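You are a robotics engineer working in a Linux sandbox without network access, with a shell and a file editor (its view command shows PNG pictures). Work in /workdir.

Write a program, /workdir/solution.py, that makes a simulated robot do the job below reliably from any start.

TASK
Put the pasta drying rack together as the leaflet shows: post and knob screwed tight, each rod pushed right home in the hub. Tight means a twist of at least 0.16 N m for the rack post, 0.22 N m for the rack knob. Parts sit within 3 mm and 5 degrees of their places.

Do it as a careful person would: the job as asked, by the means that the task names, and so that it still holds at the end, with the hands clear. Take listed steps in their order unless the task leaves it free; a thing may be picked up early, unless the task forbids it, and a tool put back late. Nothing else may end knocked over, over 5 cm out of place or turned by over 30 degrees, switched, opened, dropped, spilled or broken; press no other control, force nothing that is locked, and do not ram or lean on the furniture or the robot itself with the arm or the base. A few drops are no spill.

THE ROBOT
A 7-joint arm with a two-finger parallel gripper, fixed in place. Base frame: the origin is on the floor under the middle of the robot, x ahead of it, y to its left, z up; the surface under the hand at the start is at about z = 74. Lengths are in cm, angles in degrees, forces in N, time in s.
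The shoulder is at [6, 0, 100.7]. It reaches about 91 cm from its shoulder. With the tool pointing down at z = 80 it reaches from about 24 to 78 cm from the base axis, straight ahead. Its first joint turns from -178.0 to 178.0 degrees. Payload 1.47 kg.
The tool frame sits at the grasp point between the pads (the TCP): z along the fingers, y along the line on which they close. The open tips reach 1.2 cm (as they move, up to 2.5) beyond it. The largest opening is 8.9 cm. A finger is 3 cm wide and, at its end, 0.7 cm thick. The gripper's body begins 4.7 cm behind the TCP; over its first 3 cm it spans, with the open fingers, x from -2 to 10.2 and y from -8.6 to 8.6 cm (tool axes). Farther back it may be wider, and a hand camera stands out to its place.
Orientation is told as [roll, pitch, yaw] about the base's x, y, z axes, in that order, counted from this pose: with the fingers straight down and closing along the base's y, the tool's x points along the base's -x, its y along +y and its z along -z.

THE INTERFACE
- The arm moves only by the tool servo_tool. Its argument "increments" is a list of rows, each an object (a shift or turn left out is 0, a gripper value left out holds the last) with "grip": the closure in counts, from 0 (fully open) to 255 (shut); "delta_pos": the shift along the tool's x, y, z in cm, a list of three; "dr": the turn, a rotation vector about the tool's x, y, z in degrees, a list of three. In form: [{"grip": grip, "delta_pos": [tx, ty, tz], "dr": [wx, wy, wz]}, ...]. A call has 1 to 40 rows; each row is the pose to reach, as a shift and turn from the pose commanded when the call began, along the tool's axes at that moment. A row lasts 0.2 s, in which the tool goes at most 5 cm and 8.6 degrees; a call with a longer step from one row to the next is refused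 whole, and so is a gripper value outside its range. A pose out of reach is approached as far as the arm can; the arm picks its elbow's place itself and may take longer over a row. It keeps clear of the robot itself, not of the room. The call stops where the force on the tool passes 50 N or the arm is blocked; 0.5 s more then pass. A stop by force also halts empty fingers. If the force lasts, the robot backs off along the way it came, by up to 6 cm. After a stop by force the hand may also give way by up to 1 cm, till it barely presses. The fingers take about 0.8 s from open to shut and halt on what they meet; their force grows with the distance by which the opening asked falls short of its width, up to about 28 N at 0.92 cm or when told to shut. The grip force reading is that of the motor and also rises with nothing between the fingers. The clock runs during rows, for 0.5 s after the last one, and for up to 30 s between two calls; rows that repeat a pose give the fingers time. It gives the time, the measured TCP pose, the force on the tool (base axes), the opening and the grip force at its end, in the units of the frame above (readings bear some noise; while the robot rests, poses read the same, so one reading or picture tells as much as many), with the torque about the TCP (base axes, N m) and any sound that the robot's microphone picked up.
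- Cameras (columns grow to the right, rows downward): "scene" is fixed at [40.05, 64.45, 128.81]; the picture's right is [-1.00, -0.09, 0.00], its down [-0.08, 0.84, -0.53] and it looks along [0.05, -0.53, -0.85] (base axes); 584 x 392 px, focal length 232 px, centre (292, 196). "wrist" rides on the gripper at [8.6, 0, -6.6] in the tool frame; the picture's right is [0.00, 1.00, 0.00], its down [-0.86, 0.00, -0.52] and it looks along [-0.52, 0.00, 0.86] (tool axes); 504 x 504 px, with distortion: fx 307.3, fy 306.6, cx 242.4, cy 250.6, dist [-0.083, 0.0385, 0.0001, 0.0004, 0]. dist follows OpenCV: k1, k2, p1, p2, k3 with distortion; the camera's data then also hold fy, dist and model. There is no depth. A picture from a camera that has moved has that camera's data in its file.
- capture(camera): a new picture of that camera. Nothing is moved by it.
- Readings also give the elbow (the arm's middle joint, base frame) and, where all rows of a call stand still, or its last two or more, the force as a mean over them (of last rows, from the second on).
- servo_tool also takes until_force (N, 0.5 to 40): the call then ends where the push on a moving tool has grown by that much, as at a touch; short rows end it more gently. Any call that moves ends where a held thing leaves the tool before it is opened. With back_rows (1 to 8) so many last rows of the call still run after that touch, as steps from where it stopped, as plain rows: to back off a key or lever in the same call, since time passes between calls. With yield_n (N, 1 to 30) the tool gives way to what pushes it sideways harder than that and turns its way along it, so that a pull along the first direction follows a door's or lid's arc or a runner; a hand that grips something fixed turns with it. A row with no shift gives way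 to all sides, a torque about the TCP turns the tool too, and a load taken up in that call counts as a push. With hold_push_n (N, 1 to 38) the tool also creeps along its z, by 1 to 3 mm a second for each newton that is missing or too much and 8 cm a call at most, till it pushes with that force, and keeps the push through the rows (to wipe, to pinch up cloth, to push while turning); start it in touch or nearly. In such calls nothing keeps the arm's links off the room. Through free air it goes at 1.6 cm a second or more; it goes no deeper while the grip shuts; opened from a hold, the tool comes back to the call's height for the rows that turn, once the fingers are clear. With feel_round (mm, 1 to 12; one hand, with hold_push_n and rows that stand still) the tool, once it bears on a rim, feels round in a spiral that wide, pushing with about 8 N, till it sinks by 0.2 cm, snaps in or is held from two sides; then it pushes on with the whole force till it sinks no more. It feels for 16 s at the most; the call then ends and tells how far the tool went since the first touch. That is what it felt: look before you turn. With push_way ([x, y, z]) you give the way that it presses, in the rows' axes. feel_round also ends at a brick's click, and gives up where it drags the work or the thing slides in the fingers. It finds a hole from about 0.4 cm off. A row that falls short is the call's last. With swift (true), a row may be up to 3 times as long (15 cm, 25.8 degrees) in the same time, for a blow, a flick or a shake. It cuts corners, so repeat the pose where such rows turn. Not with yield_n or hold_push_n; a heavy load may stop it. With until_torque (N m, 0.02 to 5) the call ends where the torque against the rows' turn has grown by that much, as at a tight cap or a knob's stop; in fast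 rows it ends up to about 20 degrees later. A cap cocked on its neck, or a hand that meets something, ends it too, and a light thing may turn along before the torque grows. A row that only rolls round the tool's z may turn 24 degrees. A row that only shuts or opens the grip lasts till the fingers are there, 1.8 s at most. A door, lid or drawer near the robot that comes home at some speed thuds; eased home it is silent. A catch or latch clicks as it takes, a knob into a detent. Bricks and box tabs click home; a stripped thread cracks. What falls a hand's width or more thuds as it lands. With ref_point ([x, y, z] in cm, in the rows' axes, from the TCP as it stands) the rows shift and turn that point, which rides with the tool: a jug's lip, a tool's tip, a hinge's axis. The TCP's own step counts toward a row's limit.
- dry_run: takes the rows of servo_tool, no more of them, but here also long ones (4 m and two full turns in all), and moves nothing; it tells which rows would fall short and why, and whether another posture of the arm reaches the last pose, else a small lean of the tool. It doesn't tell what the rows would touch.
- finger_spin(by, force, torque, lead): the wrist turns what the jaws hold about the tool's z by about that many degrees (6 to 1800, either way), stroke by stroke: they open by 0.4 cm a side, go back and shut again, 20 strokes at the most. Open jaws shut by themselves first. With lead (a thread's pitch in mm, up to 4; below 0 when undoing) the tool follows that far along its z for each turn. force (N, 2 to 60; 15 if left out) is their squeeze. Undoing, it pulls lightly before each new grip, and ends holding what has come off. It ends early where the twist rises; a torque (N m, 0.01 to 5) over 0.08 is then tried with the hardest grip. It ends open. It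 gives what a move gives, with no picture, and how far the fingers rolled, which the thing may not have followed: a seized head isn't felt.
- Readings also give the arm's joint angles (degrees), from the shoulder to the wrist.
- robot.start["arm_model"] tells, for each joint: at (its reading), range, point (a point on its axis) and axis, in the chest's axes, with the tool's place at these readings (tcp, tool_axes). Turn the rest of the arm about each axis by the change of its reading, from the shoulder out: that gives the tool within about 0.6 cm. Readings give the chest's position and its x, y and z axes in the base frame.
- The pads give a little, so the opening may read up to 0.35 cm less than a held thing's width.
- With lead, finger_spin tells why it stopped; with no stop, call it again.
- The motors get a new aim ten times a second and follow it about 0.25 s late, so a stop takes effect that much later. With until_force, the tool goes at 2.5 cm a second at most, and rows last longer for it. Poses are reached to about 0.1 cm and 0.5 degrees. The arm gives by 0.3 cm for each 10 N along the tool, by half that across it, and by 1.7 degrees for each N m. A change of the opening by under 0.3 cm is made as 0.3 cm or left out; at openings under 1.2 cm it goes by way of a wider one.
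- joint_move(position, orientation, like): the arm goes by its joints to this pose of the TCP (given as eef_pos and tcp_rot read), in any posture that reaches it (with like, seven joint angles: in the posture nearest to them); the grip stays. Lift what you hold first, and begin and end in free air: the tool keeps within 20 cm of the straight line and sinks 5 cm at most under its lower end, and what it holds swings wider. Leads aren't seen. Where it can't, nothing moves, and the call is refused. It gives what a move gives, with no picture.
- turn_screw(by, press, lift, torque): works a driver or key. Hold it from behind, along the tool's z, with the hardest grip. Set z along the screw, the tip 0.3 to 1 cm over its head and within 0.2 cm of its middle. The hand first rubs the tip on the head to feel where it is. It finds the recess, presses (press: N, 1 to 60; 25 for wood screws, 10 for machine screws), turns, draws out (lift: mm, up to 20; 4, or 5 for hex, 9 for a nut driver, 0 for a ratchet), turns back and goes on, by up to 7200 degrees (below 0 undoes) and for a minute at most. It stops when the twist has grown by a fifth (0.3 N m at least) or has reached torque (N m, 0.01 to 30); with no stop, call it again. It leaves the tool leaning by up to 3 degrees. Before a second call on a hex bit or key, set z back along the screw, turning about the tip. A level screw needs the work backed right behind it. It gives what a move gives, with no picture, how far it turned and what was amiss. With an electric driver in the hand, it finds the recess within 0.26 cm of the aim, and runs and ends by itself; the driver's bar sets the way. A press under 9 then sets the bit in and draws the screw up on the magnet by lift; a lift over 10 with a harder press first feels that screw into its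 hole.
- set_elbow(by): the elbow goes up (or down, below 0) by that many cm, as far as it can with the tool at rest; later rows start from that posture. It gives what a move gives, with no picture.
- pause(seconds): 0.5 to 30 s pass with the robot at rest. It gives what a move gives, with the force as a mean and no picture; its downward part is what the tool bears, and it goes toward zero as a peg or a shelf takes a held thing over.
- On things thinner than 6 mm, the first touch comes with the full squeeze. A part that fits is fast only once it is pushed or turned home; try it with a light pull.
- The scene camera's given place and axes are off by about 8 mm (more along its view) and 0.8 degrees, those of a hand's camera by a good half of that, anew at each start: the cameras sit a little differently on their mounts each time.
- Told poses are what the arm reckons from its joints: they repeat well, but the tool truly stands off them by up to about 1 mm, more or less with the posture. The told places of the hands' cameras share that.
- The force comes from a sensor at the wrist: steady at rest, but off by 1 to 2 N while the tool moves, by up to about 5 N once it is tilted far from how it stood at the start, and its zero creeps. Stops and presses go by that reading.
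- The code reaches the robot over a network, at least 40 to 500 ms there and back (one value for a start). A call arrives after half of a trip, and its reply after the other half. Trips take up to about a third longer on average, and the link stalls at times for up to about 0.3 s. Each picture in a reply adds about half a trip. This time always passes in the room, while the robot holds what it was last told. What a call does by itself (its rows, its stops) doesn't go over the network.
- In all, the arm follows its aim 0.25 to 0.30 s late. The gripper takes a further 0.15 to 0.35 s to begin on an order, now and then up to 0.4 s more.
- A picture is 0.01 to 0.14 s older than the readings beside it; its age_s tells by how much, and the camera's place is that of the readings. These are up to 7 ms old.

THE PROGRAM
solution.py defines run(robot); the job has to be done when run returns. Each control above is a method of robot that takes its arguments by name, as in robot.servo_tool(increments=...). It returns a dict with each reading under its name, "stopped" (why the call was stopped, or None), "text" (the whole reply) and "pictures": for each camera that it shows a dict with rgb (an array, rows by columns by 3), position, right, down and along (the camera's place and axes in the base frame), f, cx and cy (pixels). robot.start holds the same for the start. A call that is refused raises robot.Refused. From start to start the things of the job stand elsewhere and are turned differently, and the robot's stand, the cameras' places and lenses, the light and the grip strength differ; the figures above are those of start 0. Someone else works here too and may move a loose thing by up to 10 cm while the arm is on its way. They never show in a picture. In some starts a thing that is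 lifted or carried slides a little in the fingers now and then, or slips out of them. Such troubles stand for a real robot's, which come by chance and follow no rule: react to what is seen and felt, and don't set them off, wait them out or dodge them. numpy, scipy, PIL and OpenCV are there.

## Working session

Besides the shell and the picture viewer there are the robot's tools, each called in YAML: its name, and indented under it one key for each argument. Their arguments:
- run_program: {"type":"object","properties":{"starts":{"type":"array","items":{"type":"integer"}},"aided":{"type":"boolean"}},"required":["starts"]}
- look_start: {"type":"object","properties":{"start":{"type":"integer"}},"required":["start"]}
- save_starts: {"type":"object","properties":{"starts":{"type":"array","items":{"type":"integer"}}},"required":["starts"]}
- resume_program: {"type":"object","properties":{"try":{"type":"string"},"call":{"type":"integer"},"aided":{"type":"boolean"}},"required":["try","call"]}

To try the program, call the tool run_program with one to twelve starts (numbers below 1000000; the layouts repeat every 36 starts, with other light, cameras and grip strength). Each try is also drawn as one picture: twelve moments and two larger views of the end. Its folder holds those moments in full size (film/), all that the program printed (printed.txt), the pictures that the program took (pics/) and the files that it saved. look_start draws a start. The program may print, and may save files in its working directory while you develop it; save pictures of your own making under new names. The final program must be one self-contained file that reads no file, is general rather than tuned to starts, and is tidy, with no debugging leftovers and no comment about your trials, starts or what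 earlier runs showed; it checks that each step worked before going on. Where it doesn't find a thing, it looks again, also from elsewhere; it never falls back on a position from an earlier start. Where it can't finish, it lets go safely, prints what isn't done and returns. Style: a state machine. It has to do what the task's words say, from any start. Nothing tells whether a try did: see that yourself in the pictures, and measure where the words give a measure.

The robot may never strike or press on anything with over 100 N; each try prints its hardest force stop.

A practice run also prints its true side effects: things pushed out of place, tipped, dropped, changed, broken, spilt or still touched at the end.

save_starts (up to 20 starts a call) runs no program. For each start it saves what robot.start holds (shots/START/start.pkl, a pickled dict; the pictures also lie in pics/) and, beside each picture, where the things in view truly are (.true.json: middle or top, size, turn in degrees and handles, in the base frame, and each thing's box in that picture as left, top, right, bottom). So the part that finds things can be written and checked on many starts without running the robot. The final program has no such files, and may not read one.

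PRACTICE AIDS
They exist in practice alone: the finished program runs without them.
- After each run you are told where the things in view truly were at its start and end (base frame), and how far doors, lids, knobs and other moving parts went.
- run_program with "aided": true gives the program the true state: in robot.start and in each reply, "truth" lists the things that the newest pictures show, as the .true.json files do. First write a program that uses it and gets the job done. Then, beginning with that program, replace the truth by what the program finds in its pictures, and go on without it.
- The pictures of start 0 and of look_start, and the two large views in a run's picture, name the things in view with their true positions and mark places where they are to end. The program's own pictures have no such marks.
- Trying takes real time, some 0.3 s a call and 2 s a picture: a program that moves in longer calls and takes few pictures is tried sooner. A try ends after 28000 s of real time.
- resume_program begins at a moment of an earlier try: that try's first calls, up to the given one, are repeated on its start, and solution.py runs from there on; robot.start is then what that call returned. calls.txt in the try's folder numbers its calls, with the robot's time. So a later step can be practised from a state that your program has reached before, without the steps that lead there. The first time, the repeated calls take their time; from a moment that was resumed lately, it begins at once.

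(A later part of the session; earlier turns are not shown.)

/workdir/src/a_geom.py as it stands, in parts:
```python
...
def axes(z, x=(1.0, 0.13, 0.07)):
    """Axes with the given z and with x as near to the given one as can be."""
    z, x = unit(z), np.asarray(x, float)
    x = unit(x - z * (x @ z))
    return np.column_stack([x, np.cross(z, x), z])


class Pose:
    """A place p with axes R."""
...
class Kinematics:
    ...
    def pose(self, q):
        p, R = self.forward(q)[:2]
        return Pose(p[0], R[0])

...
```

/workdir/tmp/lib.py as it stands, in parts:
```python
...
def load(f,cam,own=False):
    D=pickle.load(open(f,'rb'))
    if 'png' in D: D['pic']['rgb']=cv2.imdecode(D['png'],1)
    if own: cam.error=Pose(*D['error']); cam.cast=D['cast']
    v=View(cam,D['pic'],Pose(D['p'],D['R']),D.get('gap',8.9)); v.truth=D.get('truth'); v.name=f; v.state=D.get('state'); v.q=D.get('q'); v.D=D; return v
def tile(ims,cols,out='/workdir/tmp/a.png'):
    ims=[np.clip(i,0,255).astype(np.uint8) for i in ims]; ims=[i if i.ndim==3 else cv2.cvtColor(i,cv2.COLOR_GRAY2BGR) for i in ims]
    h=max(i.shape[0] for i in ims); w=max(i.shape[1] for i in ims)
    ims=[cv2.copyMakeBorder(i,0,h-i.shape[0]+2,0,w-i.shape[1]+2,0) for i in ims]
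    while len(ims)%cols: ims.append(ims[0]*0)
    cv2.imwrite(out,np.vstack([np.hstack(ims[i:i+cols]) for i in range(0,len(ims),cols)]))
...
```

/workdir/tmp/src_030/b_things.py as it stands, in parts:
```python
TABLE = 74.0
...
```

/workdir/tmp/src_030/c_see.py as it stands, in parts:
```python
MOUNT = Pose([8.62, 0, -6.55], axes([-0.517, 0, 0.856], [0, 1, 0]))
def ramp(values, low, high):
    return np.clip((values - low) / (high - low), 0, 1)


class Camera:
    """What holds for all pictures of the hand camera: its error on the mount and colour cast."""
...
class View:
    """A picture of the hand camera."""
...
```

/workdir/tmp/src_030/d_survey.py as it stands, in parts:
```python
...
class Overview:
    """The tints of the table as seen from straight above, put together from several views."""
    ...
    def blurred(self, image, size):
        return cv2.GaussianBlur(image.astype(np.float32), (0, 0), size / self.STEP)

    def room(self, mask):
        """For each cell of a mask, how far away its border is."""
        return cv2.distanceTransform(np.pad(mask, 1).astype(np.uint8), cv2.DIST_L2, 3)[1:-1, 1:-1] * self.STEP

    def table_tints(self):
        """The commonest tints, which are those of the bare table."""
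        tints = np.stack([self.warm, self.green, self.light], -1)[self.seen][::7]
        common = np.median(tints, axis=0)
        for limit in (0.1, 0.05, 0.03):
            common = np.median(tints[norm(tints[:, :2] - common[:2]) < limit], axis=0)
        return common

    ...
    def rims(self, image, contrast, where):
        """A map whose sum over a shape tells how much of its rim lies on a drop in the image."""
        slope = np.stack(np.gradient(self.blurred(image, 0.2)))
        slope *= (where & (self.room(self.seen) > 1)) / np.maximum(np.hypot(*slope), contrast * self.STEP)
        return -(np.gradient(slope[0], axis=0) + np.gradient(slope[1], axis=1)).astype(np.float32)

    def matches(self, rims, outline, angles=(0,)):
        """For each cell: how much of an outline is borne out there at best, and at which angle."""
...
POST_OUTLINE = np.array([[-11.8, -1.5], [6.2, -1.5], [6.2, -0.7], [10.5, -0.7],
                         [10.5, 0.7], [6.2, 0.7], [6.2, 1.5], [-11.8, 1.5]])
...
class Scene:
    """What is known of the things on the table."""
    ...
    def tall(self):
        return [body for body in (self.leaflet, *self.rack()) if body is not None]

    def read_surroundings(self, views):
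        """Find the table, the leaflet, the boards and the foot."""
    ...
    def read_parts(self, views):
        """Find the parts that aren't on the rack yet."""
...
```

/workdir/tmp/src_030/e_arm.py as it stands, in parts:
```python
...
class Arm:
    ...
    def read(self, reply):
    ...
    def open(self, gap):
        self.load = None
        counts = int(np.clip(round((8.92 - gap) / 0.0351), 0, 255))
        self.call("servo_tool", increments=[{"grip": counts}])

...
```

run_program:
  starts: [200,201,202,203,204,205,206,207,208,209,210,211]
  aided: false

```text
start 200: the program ran to its end; ended at 688 s after 308 calls; force stops 0; side effects: none; picture: runs/030_start200/film.png
truly, at the start (base frame, cm): marble foot middle [45.8, 11.7, 76.5], turned -160.0 degrees; rack hub middle [47.0, -16.8, 76.9], turned -108.0 degrees; drying rod middle [38.4, 54.0, 76.6], turned 102.0 degrees; drying rod middle [39.2, 50.1, 76.6], turned 102.0 degrees; drying rod middle [40.0, 46.2, 76.6], turned 102.0 degrees; drying rod middle [40.8, 42.3, 76.6], turned 102.0 degrees; drying rod middle [41.6, 38.4, 76.6], turned 102.0 degrees; drying rod middle [42.4, 34.4, 76.6], turned 102.0 degrees; rack post middle [58.0, -16.3, 76.2], turned 46.0 degrees; rack knob middle [39.7, -26.5, 76.7], turned 146.0 degrees; rod board middle [40.4, 44.3, 75.3], turned -78.0 degrees
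truly, at the end (base frame, cm): marble foot middle [45.8, 11.7, 76.5], turned -160.0 degrees; rack hub middle [45.8, 11.7, 97.8], turned -9.0 degrees; drying rod middle [42.3, 21.0, 96.6], turned -151.0 degrees; drying rod middle [52.1, 19.4, 96.6], turned 150.0 degrees; drying rod middle [36.1, 13.4, 96.7], turned -98.0 degrees; drying rod middle [55.6, 10.1, 96.6], turned 89.0 degrees; drying rod middle [39.5, 4.1, 96.6], turned -31.0 degrees; drying rod middle [49.4, 2.5, 96.6], turned 29.0 degrees; rack post middle [45.8, 11.7, 89.4], turned 78.0 degrees; rack knob middle [45.8, 11.7, 101.8], turned -161.0 degrees
The rack is put together.

start 201: the program ran to its end; ended at 780 s after 312 calls; force stops 0; side effects: none; picture: runs/030_start201/film.png
truly, at the start (base frame, cm): marble foot middle [44.8, 9.4, 76.5], turned 61.0 degrees; rack hub middle [45.4, -9.3, 77.1], turned 64.0 degrees; drying rod middle [41.5, 57.9, 76.6], turned 116.0 degrees; drying rod middle [43.2, 54.3, 76.6], turned 116.0 degrees; drying rod middle [44.9, 50.7, 76.6], turned 116.0 degrees; drying rod middle [46.7, 47.1, 76.6], turned 116.0 degrees; drying rod middle [48.4, 43.5, 76.6], turned 116.0 degrees; drying rod middle [50.1, 39.9, 76.6], turned 116.0 degrees; rack post middle [55.6, -9.0, 76.4], turned -71.0 degrees; rack knob middle [37.6, -22.7, 75.8], turned -91.0 degrees; rod board middle [45.8, 48.9, 75.3], turned -64.0 degrees
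truly, at the end (base frame, cm): marble foot middle [44.8, 9.4, 76.5], turned 62.0 degrees; rack hub middle [44.8, 9.4, 97.8], turned 96.0 degrees; drying rod middle [43.7, 19.3, 96.6], turned -165.0 degrees; drying rod middle [52.8, 15.3, 96.6], turned 135.0 degrees; drying rod middle [35.7, 13.5, 96.6], turned -105.0 degrees; drying rod middle [53.8, 5.4, 96.6], turned 74.0 degrees; drying rod middle [36.6, 3.8, 96.6], turned -48.0 degrees; drying rod middle [45.9, -0.4, 96.6], turned 15.0 degrees; rack post middle [44.8, 9.4, 89.4], turned -49.0 degrees; rack knob middle [44.8, 9.4, 101.8], turned -32.0 degrees
The rack is put together.

start 202: the program ran to its end; ended at 911 s after 341 calls; force stops 0; side effects: none; picture: runs/030_start202/film.png
truly, at the start (base frame, cm): marble foot middle [58.5, 14.8, 76.5], turned -105.0 degrees; rack hub middle [53.5, -26.0, 77.1], turned 14.0 degrees; drying rod middle [44.7, 53.3, 76.6], turned 90.0 degrees; drying rod middle [44.7, 49.3, 76.6], turned 90.0 degrees; drying rod middle [44.7, 45.3, 76.6], turned 90.0 degrees; drying rod middle [44.7, 41.3, 76.6], turned 90.0 degrees; drying rod middle [44.6, 37.3, 76.6], turned 90.0 degrees; drying rod middle [44.6, 33.3, 76.6], turned 90.0 degrees; rack post middle [63.0, -7.6, 75.5], turned 150.0 degrees; rack knob middle [42.6, -4.4, 75.7], turned 16.0 degrees; hub board middle [48.0, -20.0, 75.9], turned -90.0 degrees
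truly, at the end (base frame, cm): marble foot middle [58.5, 14.8, 76.5], turned -105.0 degrees; rack hub middle [58.6, 14.7, 97.8], turned 60.0 degrees; drying rod middle [53.5, 23.3, 96.6], turned -140.0 degrees; drying rod middle [63.4, 23.4, 96.6], turned 160.0 degrees; drying rod middle [48.6, 14.6, 96.7], turned -87.0 degrees; drying rod middle [53.7, 6.1, 96.6], turned -21.0 degrees; drying rod middle [68.5, 14.7, 96.6], turned 91.0 degrees; drying rod middle [63.6, 6.2, 96.6], turned 39.0 degrees; rack post middle [58.5, 14.8, 89.4], turned 88.0 degrees; rack knob middle [58.5, 14.8, 101.8], turned -5.0 degrees
The rack is put together.

start 203: the program ran to its end; ended at 841 s after 372 calls; force stops 0; side effects: none; picture: runs/030_start203/film.png
truly, at the start (base frame, cm): marble foot middle [52.8, -2.1, 76.5], turned 170.0 degrees; rack hub middle [45.7, -31.1, 77.1], turned 153.0 degrees; drying rod middle [38.6, 39.0, 76.6], turned 74.0 degrees; drying rod middle [37.5, 35.2, 76.6], turned 74.0 degrees; drying rod middle [36.5, 31.3, 76.6], turned 74.0 degrees; drying rod middle [35.4, 27.5, 76.6], turned 74.0 degrees; drying rod middle [34.3, 23.6, 76.6], turned 74.0 degrees; drying rod middle [33.2, 19.8, 76.6], turned 74.0 degrees; rack post middle [57.7, -18.4, 75.5], turned 53.0 degrees; rack knob middle [28.6, -37.8, 75.8], turned -122.0 degrees; pasta rack leaflet middle [74.5, 4.6, 87.3], turned -89.0 degrees; hub board middle [38.2, -25.2, 75.9], turned -89.0 degrees; rod board middle [35.9, 29.5, 75.3], turned -106.0 degrees
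truly, at the end (base frame, cm): marble foot middle [52.8, -2.1, 76.5], turned 170.0 degrees; rack hub middle [52.8, -2.1, 97.8], turned -157.0 degrees; drying rod middle [53.9, 7.8, 96.6], turned -177.0 degrees; drying rod middle [44.9, 3.8, 96.6], turned -118.0 degrees; drying rod middle [43.7, -6.0, 96.7], turned -51.0 degrees; drying rod middle [61.9, 1.9, 96.6], turned 123.0 degrees; drying rod middle [51.7, -11.9, 96.6], turned 2.0 degrees; drying rod middle [60.9, -7.9, 96.6], turned 63.0 degrees; rack post middle [52.8, -2.1, 89.4], turned -54.0 degrees; rack knob middle [52.8, -2.1, 101.8], turned 168.0 degrees; pasta rack leaflet middle [74.5, 4.6, 87.3], turned -89.0 degrees; rod board middle [35.9, 29.4, 75.3], turned -106.0 degrees
The rack is put together.

start 204: the program ran to its end; ended at 769 s after 363 calls; force stops 0; side effects: none; picture: runs/030_start204/film.png
truly, at the start (base frame, cm): marble foot middle [53.0, 20.2, 76.5], turned -47.0 degrees; rack hub middle [44.8, -17.5, 76.9], turned -100.0 degrees; drying rod middle [45.9, 65.9, 76.6], turned 76.0 degrees; drying rod middle [45.0, 62.0, 76.6], turned 76.0 degrees; drying rod middle [44.0, 58.1, 76.6], turned 76.0 degrees; drying rod middle [43.1, 54.2, 76.6], turned 76.0 degrees; drying rod middle [42.2, 50.3, 76.6], turned 76.0 degrees; drying rod middle [41.2, 46.4, 76.6], turned 76.0 degrees; rack post middle [60.1, -8.0, 76.1], turned 54.0 degrees; rack knob middle [28.0, -2.7, 75.8], turned 122.0 degrees; hub board middle [43.0, -10.0, 75.9], turned -90.0 degrees
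truly, at the end (base frame, cm): marble foot middle [53.0, 20.2, 76.5], turned -47.0 degrees; rack hub middle [44.8, -17.5, 76.9], turned -100.0 degrees; drying rod middle [45.9, 65.9, 76.6], turned 76.0 degrees; drying rod middle [45.0, 62.0, 76.6], turned 76.0 degrees; drying rod middle [44.0, 58.1, 76.6], turned 76.0 degrees; drying rod middle [43.1, 54.2, 76.6], turned 76.0 degrees; drying rod middle [42.2, 50.3, 76.6], turned 76.0 degrees; drying rod middle [41.2, 46.4, 76.6], turned 76.0 degrees; rack post middle [60.1, -8.0, 76.1], turned 54.0 degrees; rack knob middle [28.0, -2.7, 75.8], turned 122.0 degrees
LOCATE: no loose post is found
LOCATE: no loose post is found
LOCATE: no loose post is found
LOCATE: no loose post is found
LOCATE: no loose post is found
LOCATE: no loose post is found
LOCATE: no loose post is found
LOCATE: no loose post is found
LOCATE: no loose post is found
LOCATE: no loose post is found
LOCATE: no loose post is found
LOCATE: no loose post is found
LOCATE: no loose post is found
LOCATE: no loose post is found
LOCATE: no loose post is found
LOCATE: no loose post is found
LOCATE: no loose post is found
LOCATE: no loose post is found
LOCATE: no loose post is found
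LOCATE: no loose post is found
LOCATE: no loose post is found
LOCATE: no loose post is found
LOCATE: no loose post is found
LOCATE: no loose post is found
LOCATE: no loose post is found
Not done: the post isn't on the rack, the hub isn't on the rack, the knob isn't on the rack, the post isn't tight, the knob isn't tight, 6 of the hub's holes are empty

start 205: the program ran to its end; ended at 936 s after 361 calls; force stops 0; side effects: none; picture: runs/030_start205/film.png
truly, at the start (base frame, cm): marble foot middle [51.4, 10.1, 76.5], turned -120.0 degrees; rack hub middle [56.5, -19.5, 77.1], turned -140.0 degrees; drying rod middle [53.6, 56.8, 76.6], turned 91.0 degrees; drying rod middle [53.6, 52.8, 76.6], turned 91.0 degrees; drying rod middle [53.7, 48.8, 76.6], turned 91.0 degrees; drying rod middle [53.8, 44.8, 76.6], turned 91.0 degrees; drying rod middle [53.8, 40.8, 76.6], turned 91.0 degrees; drying rod middle [53.9, 36.8, 76.6], turned 91.0 degrees; rack post middle [73.0, -10.9, 75.8], turned 73.0 degrees; rack knob middle [43.9, -6.3, 75.8], turned 156.0 degrees; rod board middle [53.7, 46.9, 75.3], turned -89.0 degrees
truly, at the end (base frame, cm): marble foot middle [51.4, 10.1, 76.5], turned -120.0 degrees; rack hub middle [51.4, 10.1, 97.8], turned -111.0 degrees; drying rod middle [54.8, 19.4, 96.7], turned 174.0 degrees; drying rod middle [45.0, 17.7, 96.6], turned -132.0 degrees; drying rod middle [61.1, 11.8, 96.6], turned 109.0 degrees; drying rod middle [41.6, 8.6, 96.7], turned -80.0 degrees; drying rod middle [57.8, 2.5, 96.6], turned 49.0 degrees; drying rod middle [47.9, 0.8, 96.6], turned -12.0 degrees; rack post middle [51.4, 10.1, 89.4], turned 86.0 degrees; rack knob middle [51.4, 10.1, 101.8], turned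 79.0 degrees
The rack is put together.

start 206: the program ran to its end; ended at 737 s after 327 calls; force stops 0; side effects: none; picture: runs/030_start206/film.png
truly, at the start (base frame, cm): marble foot middle [54.5, 20.3, 76.5], turned 25.0 degrees; rack hub middle [59.0, -17.7, 77.1], turned 154.0 degrees; drying rod middle [49.7, 60.3, 76.6], turned 97.0 degrees; drying rod middle [50.2, 56.3, 76.6], turned 97.0 degrees; drying rod middle [50.7, 52.3, 76.6], turned 97.0 degrees; drying rod middle [51.2, 48.4, 76.6], turned 97.0 degrees; drying rod middle [51.7, 44.4, 76.6], turned 97.0 degrees; drying rod middle [52.1, 40.4, 76.6], turned 97.0 degrees; rack post middle [66.4, -6.1, 76.4], turned 27.0 degrees; rack knob middle [47.1, -7.2, 76.7], turned -173.0 degrees; hub board middle [56.9, -12.9, 75.9], turned -90.0 degrees
truly, at the end (base frame, cm): marble foot middle [54.5, 20.3, 76.5], turned 25.0 degrees; rack hub middle [54.5, 20.3, 97.8], turned -160.0 degrees; drying rod middle [56.2, 30.0, 96.7], turned -172.0 degrees; drying rod middle [46.9, 26.6, 96.6], turned -121.0 degrees; drying rod middle [63.8, 23.7, 96.6], turned 118.0 degrees; drying rod middle [45.3, 16.6, 96.6], turned -66.0 degrees; drying rod middle [62.1, 13.9, 96.6], turned 58.0 degrees; drying rod middle [52.8, 10.5, 96.6], turned -2.0 degrees; rack post middle [54.5, 20.3, 89.4], turned 99.0 degrees; rack knob middle [54.5, 20.3, 101.8], turned -132.0 degrees
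The rack is put together.

start 207: the program ran to its end; ended at 806 s after 315 calls; force stops 0; side effects: none; picture: runs/030_start207/film.png
truly, at the start (base frame, cm): marble foot middle [51.1, 10.4, 76.5], turned 28.0 degrees; rack hub middle [49.4, -18.9, 77.0], turned 39.0 degrees; drying rod middle [41.3, 46.8, 76.6], turned 89.0 degrees; drying rod middle [41.2, 42.8, 76.6], turned 89.0 degrees; drying rod middle [41.1, 38.8, 76.6], turned 89.0 degrees; drying rod middle [41.0, 34.8, 76.6], turned 89.0 degrees; drying rod middle [40.9, 30.8, 76.6], turned 89.0 degrees; drying rod middle [40.8, 26.8, 76.6], turned 89.0 degrees; rack post middle [61.6, -14.7, 76.0], turned 48.0 degrees; rack knob middle [35.0, -24.9, 76.7], turned -119.0 degrees; rod board middle [41.1, 36.9, 75.3], turned -91.0 degrees
truly, at the end (base frame, cm): marble foot middle [51.2, 10.4, 76.5], turned 28.0 degrees; rack hub middle [51.1, 10.3, 97.8], turned 141.0 degrees; drying rod middle [52.6, 20.1, 96.6], turned -180.0 degrees; drying rod middle [43.5, 16.6, 96.6], turned -120.0 degrees; drying rod middle [41.8, 6.9, 96.6], turned 101.0 degrees; drying rod middle [60.4, 13.9, 96.6], turned 119.0 degrees; drying rod middle [49.6, 0.5, 96.6], turned 0.0 degrees; drying rod middle [58.9, 4.1, 96.6], turned 60.0 degrees; rack post middle [51.2, 10.4, 89.4], turned 78.0 degrees; rack knob middle [51.2, 10.4, 101.8], turned -69.0 degrees
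The rack is put together.

start 208: the program ran to its end; ended at 777 s after 332 calls; force stops 0; side effects: none; picture: runs/030_start208/film.png
truly, at the start (base frame, cm): marble foot middle [60.7, 19.6, 76.5], turned 38.0 degrees; rack hub middle [51.2, -13.2, 77.1], turned -7.0 degrees; drying rod middle [52.6, 58.8, 76.6], turned 113.0 degrees; drying rod middle [54.2, 55.1, 76.6], turned 113.0 degrees; drying rod middle [55.7, 51.4, 76.6], turned 113.0 degrees; drying rod middle [57.3, 47.8, 76.6], turned 113.0 degrees; drying rod middle [58.8, 44.1, 76.6], turned 113.0 degrees; drying rod middle [60.4, 40.4, 76.6], turned 113.0 degrees; rack post middle [64.7, -7.6, 76.3], turned 41.0 degrees; rack knob middle [46.2, -22.8, 76.7], turned 110.0 degrees; hub board middle [56.3, -16.4, 75.9], turned -84.0 degrees
truly, at the end (base frame, cm): marble foot middle [60.7, 19.6, 76.5], turned 38.0 degrees; rack hub middle [60.7, 19.6, 97.8], turned 23.0 degrees; drying rod middle [61.8, 29.5, 96.6], turned -177.0 degrees; drying rod middle [52.7, 25.5, 96.7], turned -82.0 degrees; drying rod middle [69.9, 23.5, 96.6], turned 122.0 degrees; drying rod middle [51.5, 15.9, 96.6], turned 103.0 degrees; drying rod middle [68.8, 13.8, 96.6], turned 63.0 degrees; drying rod middle [59.6, 9.8, 96.6], turned 2.0 degrees; rack post middle [60.7, 19.6, 89.4], turned -53.0 degrees; rack knob middle [60.7, 19.6, 101.8], turned 140.0 degrees
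The rack is put together.

start 209: the program ran to its end; ended at 841 s after 340 calls; force stops 0; side effects: none; picture: runs/030_start209/film.png
truly, at the start (base frame, cm): marble foot middle [49.5, 3.9, 76.5], turned -33.0 degrees; rack hub middle [39.4, -21.6, 77.0], turned -4.0 degrees; drying rod middle [33.7, 42.0, 76.6], turned 117.0 degrees; drying rod middle [35.5, 38.5, 76.6], turned 117.0 degrees; drying rod middle [37.3, 34.9, 76.6], turned 117.0 degrees; drying rod middle [39.1, 31.3, 76.6], turned 117.0 degrees; drying rod middle [40.9, 27.8, 76.6], turned 117.0 degrees; drying rod middle [42.7, 24.2, 76.6], turned 117.0 degrees; rack post middle [56.9, -22.4, 75.5], turned -73.0 degrees; rack knob middle [35.8, -37.8, 75.8], turned 110.0 degrees; pasta rack leaflet middle [73.2, -6.9, 87.3], turned -90.0 degrees; hub board middle [39.2, -28.9, 75.9], turned -90.0 degrees; rod board middle [38.2, 33.2, 75.3], turned -63.0 degrees
truly, at the end (base frame, cm): marble foot middle [49.5, 3.9, 76.5], turned -33.0 degrees; rack hub middle [49.5, 3.9, 97.8], turned 81.0 degrees; drying rod middle [41.8, 10.1, 96.6], turned -120.0 degrees; drying rod middle [51.0, 13.7, 96.6], turned -180.0 degrees; drying rod middle [58.7, 7.4, 96.6], turned 120.0 degrees; drying rod middle [40.2, 0.4, 96.6], turned 103.0 degrees; drying rod middle [57.2, -2.4, 96.6], turned 60.0 degrees; drying rod middle [47.9, -5.9, 96.6], turned 0.0 degrees; rack post middle [49.5, 3.9, 89.4], turned -56.0 degrees; rack knob middle [49.5, 3.9, 101.8], turned -165.0 degrees
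PICK: the hub has left the fingers
The rack is put together.

start 210: the program ran to its end; ended at 1058 s after 400 calls; force stops 0; side effects: none; picture: runs/030_start210/film.png
truly, at the start (base frame, cm): marble foot middle [56.1, 11.4, 76.5], turned 45.0 degrees; rack hub middle [44.4, -27.2, 77.1], turned -175.0 degrees; drying rod middle [38.7, 53.9, 76.6], turned 101.0 degrees; drying rod middle [39.5, 50.0, 76.6], turned 101.0 degrees; drying rod middle [40.3, 46.1, 76.6], turned 101.0 degrees; drying rod middle [41.1, 42.2, 76.6], turned 101.0 degrees; drying rod middle [41.9, 38.2, 76.6], turned 101.0 degrees; drying rod middle [42.7, 34.3, 76.6], turned 101.0 degrees; rack post middle [56.7, -20.6, 76.4], turned 137.0 degrees; rack knob middle [48.5, -6.8, 75.8], turned 112.0 degrees
truly, at the end (base frame, cm): marble foot middle [56.1, 11.4, 76.5], turned 45.0 degrees; rack hub middle [56.0, 11.3, 97.8], turned 97.0 degrees; drying rod middle [55.0, 21.2, 96.6], turned -165.0 degrees; drying rod middle [47.0, 15.4, 96.6], turned -105.0 degrees; drying rod middle [64.0, 17.3, 96.6], turned 135.0 degrees; drying rod middle [48.0, 5.6, 96.7], turned -40.0 degrees; drying rod middle [65.1, 7.3, 96.6], turned 74.0 degrees; drying rod middle [57.1, 1.5, 96.6], turned 15.0 degrees; rack post middle [56.1, 11.4, 89.4], turned -46.0 degrees; rack knob middle [56.1, 11.4, 101.8], turned 130.0 degrees
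PICK: the hub has left the fingers
MOUNT: the hub has left the fingers
PICK: the hub has left the fingers
The rack is put together.

start 211: the program ran to its end; ended at 931 s after 340 calls; force stops 0; side effects: none; picture: runs/030_start211/film.png
truly, at the start (base frame, cm): marble foot middle [51.4, -1.2, 76.5], turned 178.0 degrees; rack hub middle [48.5, -28.4, 77.1], turned -62.0 degrees; drying rod middle [54.4, 36.3, 76.6], turned 67.0 degrees; drying rod middle [52.9, 32.6, 76.6], turned 67.0 degrees; drying rod middle [51.3, 28.9, 76.6], turned 67.0 degrees; drying rod middle [49.8, 25.2, 76.6], turned 67.0 degrees; drying rod middle [48.2, 21.5, 76.6], turned 67.0 degrees; drying rod middle [46.7, 17.9, 76.6], turned 67.0 degrees; rack post middle [63.2, -21.9, 76.3], turned -45.0 degrees; rack knob middle [36.0, -23.2, 76.7], turned -8.0 degrees; rod board middle [50.6, 27.1, 75.3], turned -113.0 degrees
truly, at the end (base frame, cm): marble foot middle [51.4, -1.2, 76.5], turned 178.0 degrees; rack hub middle [51.4, -1.2, 97.8], turned -28.0 degrees; drying rod middle [50.9, 8.7, 96.6], turned -169.0 degrees; drying rod middle [59.8, 4.2, 96.6], turned 132.0 degrees; drying rod middle [42.6, 3.3, 96.6], turned -108.0 degrees; drying rod middle [42.9, -6.3, 96.6], turned -51.0 degrees; drying rod middle [60.2, -5.8, 96.6], turned 71.0 degrees; drying rod middle [51.8, -11.1, 96.6], turned 11.0 degrees; rack post middle [51.4, -1.2, 89.4], turned 108.0 degrees; rack knob middle [51.4, -1.2, 101.8], turned 34.0 degrees; pasta rack leaflet middle [81.9, 13.5, 87.3], turned -91.0 degrees; rod board middle [50.6, 27.1, 75.3], turned -113.0 degrees
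PICK: the post isn't where it was seen
The rack is put together.
```

```bash
cd /workdir && ls runs/030_start204 runs/030_start204/pics | head -30; ls runs/030_start204/pics | wc -l; cat tmp/lib.py; head -c 1200 runs/030_start204/pics/*003*wrist.json
```

```text
runs/030_start204:
calls.txt
film
film.png
pics
printed.txt
solution.py

runs/030_start204/pics:
000_scene.json
000_scene.png
000_wrist.json
000_wrist.png
003_wrist.json
003_wrist.png
005_wrist.json
005_wrist.png
008_wrist.json
008_wrist.png
010_wrist.json
010_wrist.png
012_wrist.json
012_wrist.png
015_wrist.json
015_wrist.png
018_wrist.json
018_wrist.png
022_wrist.json
022_wrist.png
027_wrist.json
312
import pickle,glob,sys,os,time
_src=''.join(open(f).read() for f in sorted(glob.glob('/workdir/src/[a-h]_*.py')))
exec(compile(_src,'SRC','exec'))
open('/workdir/tmp/_src.py','w').write(_src)
np.set_printoptions(precision=2,suppress=True,linewidth=200)
def load(f,cam,own=False):
    D=pickle.load(open(f,'rb'))
    if 'png' in D: D['pic']['rgb']=cv2.imdecode(D['png'],1)
    if own: cam.error=Pose(*D['error']); cam.cast=D['cast']
    v=View(cam,D['pic'],Pose(D['p'],D['R']),D.get('gap',8.9)); v.truth=D.get('truth'); v.name=f; v.state=D.get('state'); v.q=D.get('q'); v.D=D; return v
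def tile(ims,cols,out='/workdir/tmp/a.png'):
    ims=[np.clip(i,0,255).astype(np.uint8) for i in ims]; ims=[i if i.ndim==3 else cv2.cvtColor(i,cv2.COLOR_GRAY2BGR) for i in ims]
    h=max(i.shape[0] for i in ims); w=max(i.shape[1] for i in ims)
    ims=[cv2.copyMakeBorder(i,0,h-i.shape[0]+2,0,w-i.shape[1]+2,0) for i in ims]
    while len(ims)%cols: ims.append(ims[0]*0)
    cv2.imwrite(out,np.vstack([np.hstack(ims[i:i+cols]) for i in range(0,len(ims),cols)]))
def true(v,name):
    return [x for x in v.truth or [] if name in x['name']]
{"position": [36.72, 12.51, 126.07], "right": [-0.8555, -0.5177, 0.0038], "down": [-0.5144, 0.8509, 0.1073], "along": [-0.0587, 0.0899, -0.9942], "f": 307.3, "cx": 242.4, "cy": 250.6, "fy": 306.6, "dist": [-0.083, 0.0385, 0.0001, 0.0004, 0], "model": "radial", "age_s": 0.115}
```

View /workdir/runs/030_start204/film.png

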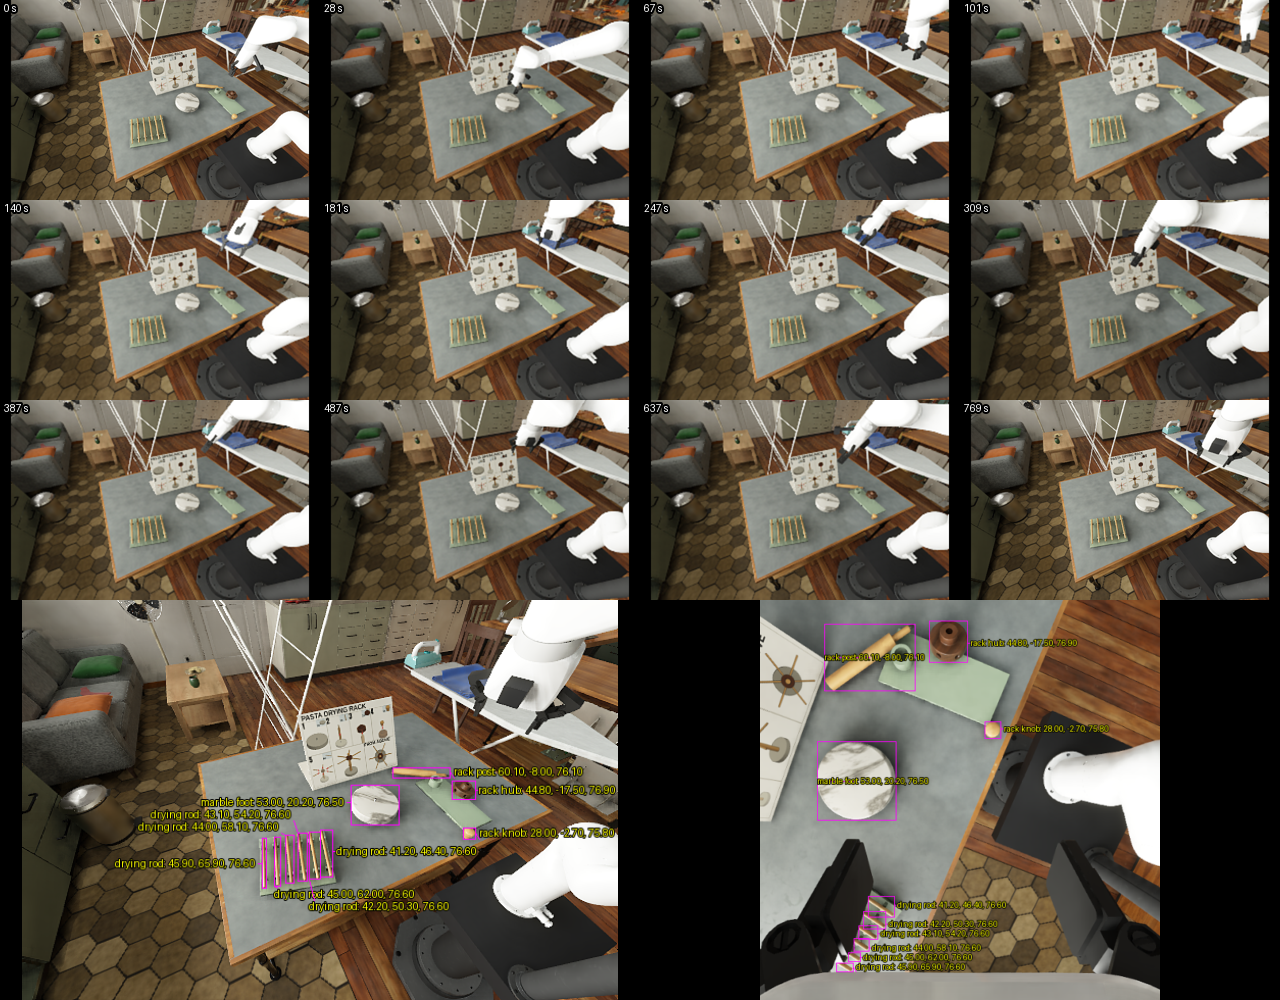

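```bash
cd /workdir && head -40 runs/030_start204/calls.txt | cut -c1-170; cat > tmp/up.py <<'E'
# replay helpers for unaided runs (pics/ only)
exec(open('/workdir/tmp/lib.py').read())
import json
from PIL import Image
def pic(run,n,cam,gap=8.9):
    J=json.load(open(f'/workdir/runs/{run}/pics/{n:03d}_wrist.json')); J['rgb']=np.array(Image.open(f'/workdir/runs/{run}/pics/{n:03d}_wrist.png').convert('RGB'))
    facing=axes(J['along'],J['right']); R=facing@MOUNT.R.T
    v=View(cam,J,Pose(np.array(J['position'])-R@MOUNT.p,R),gap); v.n=n; return v
def numbers(run): return sorted(int(os.path.basename(f)[:3]) for f in glob.glob(f'/workdir/runs/{run}/pics/*_wrist.png'))[1:]
E
cat > tmp/u1.py <<'E'
exec(open('/workdir/tmp/up.py').read())
run='030_start204'; N=numbers(run); print(N[:30])
cam=Camera(); vs=[pic(run,n,cam) for n in N[:6]]
sc=Scene(np.array([6,0,100.7])); print(sc.read_surroundings(vs)); sc.read_surroundings(vs)
print('cast',cam.cast,'leaflet',sc.leaflet and sc.leaflet.pose.p, sc.foot.middle)
sc.read_parts(vs)
for t in sc.loose: print(t.shape.name,t.middle,t.pose.z,t.support)
over=Overview(vs,TABLE+2.4,sc.tall())
light=over.rims(ramp(over.warm,0.03,0.25),0.3,sc.top)
m=over.matches(light,POST_OUTLINE,range(0,360,4)); c=np.unravel_index(np.argmax(m[0]),m[0].shape); print(m[0].max(),over.points[c],m[1][c])
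tile([ramp(over.warm,0.03,0.25)*255,sc.top*255,m[0]*255,128+light*100],2)
E
python3 tmp/u1.py
```

```text
1 5.8 s joint_move
2 6.0 s capture
3 9.0 s joint_move
4 9.2 s capture
5 13.1 s joint_move
6 13.3 s capture
7 15.7 s joint_move
8 15.8 s capture
9 17.4 s joint_move
10 17.6 s capture
11 20.0 s joint_move
12 20.1 s capture
13 28.2 s joint_move
14 28.4 s capture
15 30.0 s joint_move
16 31.5 s joint_move
17 32.5 s joint_move
18 32.7 s capture
19 33.9 s joint_move
20 36.0 s joint_move
21 38.3 s joint_move
22 38.5 s capture
23 41.7 s joint_move
24 41.9 s capture
25 51.7 s servo_tool
26 53.2 s servo_tool
27 56.5 s joint_move
28 56.7 s capture
29 59.0 s joint_move
30 59.3 s capture
31 61.0 s joint_move
32 61.1 s capture
33 63.6 s joint_move
34 63.8 s capture
35 67.1 s joint_move
36 67.2 s capture
37 69.6 s joint_move
38 69.7 s capture
39 79.2 s servo_tool
40 80.7 s servo_tool
[3, 5, 8, 10, 12, 15, 18, 22, 27, 30, 35, 38, 40, 42, 45, 47, 53, 55, 58, 60, 63, 65, 70, 73, 75, 77, 80, 82, 87, 90]
True
cast [4.87 4.91 4.87] leaflet [71.  17.7 74. ] [53.43 19.96 76.5 ]
rod [46.66 65.83 76.19] [-0.96  0.26 -0.07] 0.9735294117647059
rod [45.74 62.15 75.35] [-0.97  0.24  0.01] 0.9608695652173913
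rod [44.73 58.25 75.23] [-0.97  0.24  0.  ] 0.8071611253196931
rod [41.81 46.45 74.87] [-0.97  0.24 -0.  ] 0.8050314465408805
rod [42.45 50.61 74.54] [-0.97  0.24  0.  ] 0.7338512763596005
rod [43.48 54.54 74.58] [-0.97  0.24 -0.01] 0.7265893837705919
knob [66.55 -0.12 75.44] [-0.95  0.29 -0.07] 0.35353535353535354
0.49554744 [40.4 47.1 76.4] 344.0
```

View /workdir/tmp/a.png

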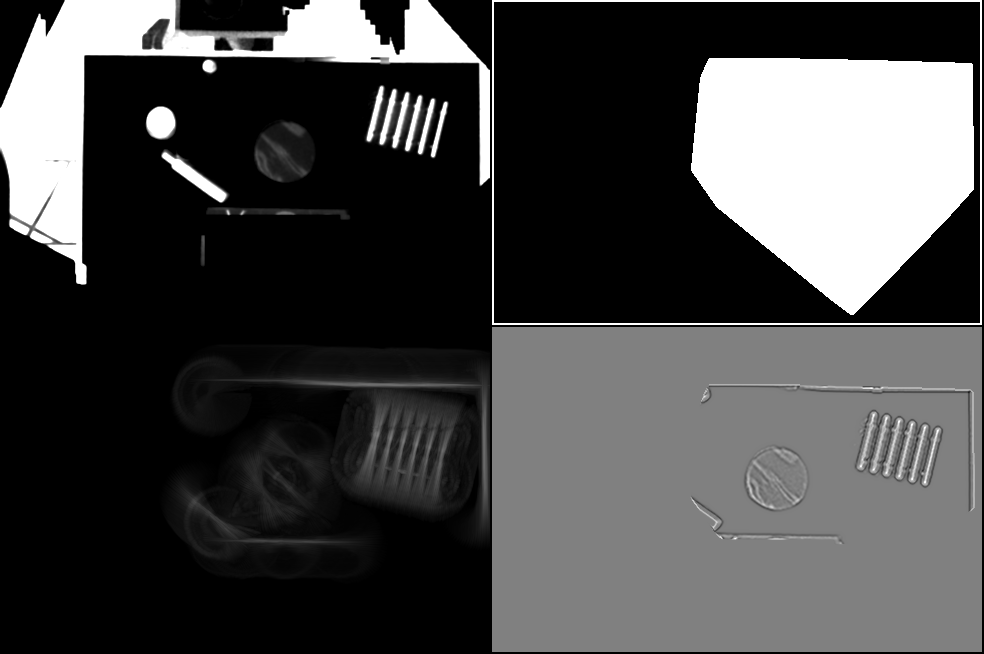

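```bash
cd /workdir && nproc && cat > tmp/u2.py <<'E'
# caches the first survey's overview tints of many runs
exec(open('/workdir/tmp/up.py').read())
from multiprocessing import Pool
def first_views(run):
    cam=Camera()
    if os.path.exists(f'/workdir/runs/{run}/v001.pkl'):
        vs=[load(f'/workdir/runs/{run}/v{n:03d}.pkl',cam) for n in range(1,7)]
    else: vs=[pic(run,n,cam) for n in numbers(run)[:6]]
    return vs
def job(run):
    try: vs=first_views(run)
    except Exception as e: return run,None
    warm,green,light=Overview(vs,TABLE).table_tints()
    vs[0].camera.cast+=light+np.array([warm-green,0,-warm-2*green])*2/3
    o=Overview(vs,TABLE+0.6)
    return run,dict(seen=o.seen,warm=o.warm,green=o.green,light=o.light)
if __name__=='__main__':
    runs=[os.path.basename(r) for t in sys.argv[1:] for r in sorted(glob.glob(f'/workdir/runs/{t}_*'))]
    cv2.setNumThreads(1)
    with Pool(4) as P: R={r:d for r,d in P.map(job,runs) if d}
    pickle.dump(R,open('/workdir/tmp/ov.pkl','wb')); print(len(R))
E
python3 tmp/u2.py 019 020 021 022 024 029 030 && cat > tmp/u3.py <<'E'
exec(open('/workdir/tmp/up.py').read())
R=pickle.load(open('/workdir/tmp/ov.pkl','rb')); ims=[]
for run,d in R.items():
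    o=Overview.__new__(Overview); o.__dict__.update(d)
    plain=(o.blurred(o.warm-o.green,0.4)<0.06)&(np.abs(o.blurred(o.green,0.6))<0.035)
    plain=o.room(o.seen&plain&(o.light>-0.9))>1.0
    _,lab,st,ce=cv2.connectedComponentsWithStats(plain.astype(np.uint8))
    order=1+np.argsort(-st[1:,4]); 
    c=np.argwhere(lab==order[0])*0.3+o.CORNER
    print(run,'x %.0f..%.0f y %.0f..%.0f'%(c[:,0].min(),c[:,0].max(),c[:,1].min(),c[:,1].max()),int(st[order[0],4]*.09),[(int(st[k,4]*.09),(ce[k][::-1]*.3+o.CORNER).round().astype(int).tolist(),'%.2f'%np.median(o.light[lab==k])) for k in order[1:] if st[k,4]*.09>120])
    im=np.dstack([o.seen*60]*3); im[plain]=(0,0,255); im[lab==order[0]]=(200,200,200); ims.append(cv2.resize(im.astype(np.uint8),None,fx=.33,fy=.33,interpolation=cv2.INTER_AREA))
tile(ims,8)
E
python3 tmp/u3.py
```

```text
2multiprocessing.pool.RemoteTraceback: 
"""
Traceback (most recent call last):
  File "/workdir/tmp/u2.py", line 13, in job
    warm,green,light=Overview(vs,TABLE).table_tints()
                     ~~~~~~~~^^^^^^^^^^
  File "SRC", line 634, in __init__
TypeError: 'int' object is not iterable
"""

The above exception was the direct cause of the following exception:

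Traceback (most recent call last):
  File "/workdir/tmp/u2.py", line 20, in <module>
    with Pool(4) as P: R={r:d for r,d in P.map(job,runs) if d}
                                         ~~~~~^^^^^^^^^^
TypeError: 'int' object is not iterable
python3.13: can't open file '/workdir/tmp/u3.py': [Errno 2] No such file or directory
```

View /workdir/tmp/a.png

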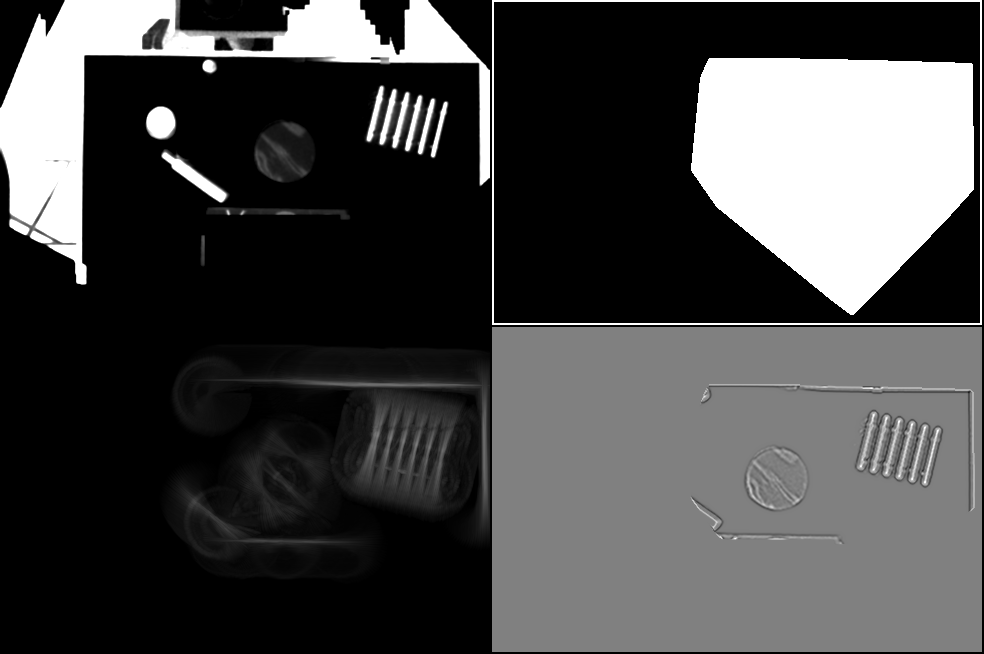

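```bash
cd /workdir && sed -i 's/    except Exception as e: return run,None/    except Exception as e: return run,None\n    if len(vs)<6: return run,None/; s/Pool(4)/Pool(2)/' tmp/u2.py && python3 tmp/u2.py 019 020 021 022 024 029 030; cat > tmp/u3.py <<'E'
exec(open('/workdir/tmp/up.py').read())
R=pickle.load(open('/workdir/tmp/ov.pkl','rb')); ims=[]
for run,d in R.items():
    o=Overview.__new__(Overview); o.__dict__.update(d)
    plain=(o.blurred(o.warm-o.green,0.4)<0.06)&(np.abs(o.blurred(o.green,0.6))<0.035)
    plain=o.room(o.seen&plain&(o.light>-0.9))>1.0
    _,lab,st,ce=cv2.connectedComponentsWithStats(plain.astype(np.uint8))
    order=1+np.argsort(-st[1:,4]); 
    c=np.argwhere(lab==order[0])*0.3+o.CORNER
    print(run[:3],run[9:],'x %.0f..%.0f y %.0f..%.0f'%(c[:,0].min(),c[:,0].max(),c[:,1].min(),c[:,1].max()),int(st[order[0],4]*.09),*['%d@%s'%(int(st[k,4]*.09),(ce[k][::-1]*.3+o.CORNER).round().astype(int).tolist()) for k in order[1:] if st[k,4]*.09>150])
    im=np.dstack([o.seen*60]*3); im[plain]=(0,0,255); im[lab==order[0]]=(200,200,200); ims.append(cv2.resize(im.astype(np.uint8),None,fx=.33,fy=.33,interpolation=cv2.INTER_AREA))
tile(ims,8)
E
python3 tmp/u3.py
```

```text
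61
019 1 x 31..95 y -50..68 4765
019 20 x 26..95 y -50..68 5148
019 7 x 36..99 y -50..68 4438
019 8 x 41..98 y -46..73 4019
020 0 x 31..95 y -45..73 4820
020 14 x 36..96 y -55..62 4286
020 16 x 31..95 y -56..64 4872
020 18 x 21..99 y -50..68 5647
020 21 x 26..95 y -45..73 4805
020 23 x 22..95 y -54..63 5135
020 3 x 41..95 y -55..64 4386
020 30 x 26..95 y -49..68 4995
020 5 x 35..96 y -50..67 4695
022 0 x 31..104 y -45..73 5065
022 10 x 30..104 y -40..78 5090
022 11 x 36..104 y -56..64 4779
022 12 x 26..102 y -60..59 5182
022 13 x 26..104 y -50..68 5268
022 18 x 21..101 y -50..68 6128
022 2 x 21..101 y -55..63 5679
022 3 x 41..102 y -55..64 4572
022 31 x 31..104 y -56..64 5004
022 4 x 35..104 y -46..74 4783
022 6 x 26..104 y -49..68 5201
022 9 x 35..104 y -50..68 4873
024 15 x 30..104 y -30..73 3295
024 17 x 36..104 y -60..58 4505
024 19 x 40..104 y -59..58 4236
024 22 x 30..104 y -50..68 5201
024 24 x 25..104 y -40..78 5389
024 25 x 36..104 y -45..74 4645
024 26 x 36..104 y -40..79 4186
024 27 x 31..104 y -54..63 4991
024 28 x 36..104 y -45..73 4601
024 29 x 21..101 y -60..59 5464
024 3 x 41..102 y -55..64 4587
024 32 x 41..103 y -55..63 4296
029 112 x 36..104 y -45..73 4586
029 113 x 35..104 y -50..67 4767
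029 114 x 26..104 y -50..69 5312
029 115 x 36..104 y -50..68 4529
029 116 x 41..104 y -45..74 4299
029 117 x 36..104 y -50..68 4823
029 118 x 30..104 y -41..79 4891
029 119 x 36..104 y -55..63 4797
029 120 x 26..102 y -60..58 5290
029 121 x 26..104 y -50..68 5502
029 122 x 36..104 y -55..64 4904
029 123 x 30..104 y -45..73 4949
030 200 x 25..104 y -50..68 5334
030 201 x 26..104 y -44..72 5302
030 202 x 31..104 y -50..68 5171
030 203 x 20..100 y -55..62 5965
030 204 x 26..102 y -6..78 3145 2056@[66, -25]
030 205 x 35..104 y -46..73 4771
030 206 x 35..104 y -41..78 4235
030 207 x 31..104 y -54..62 4948
030 208 x 36..104 y -46..73 4784
030 209 x 21..100 y -60..58 5498
030 210 x 26..104 y -50..68 5244
030 211 x 30..104 y -55..63 4932
```

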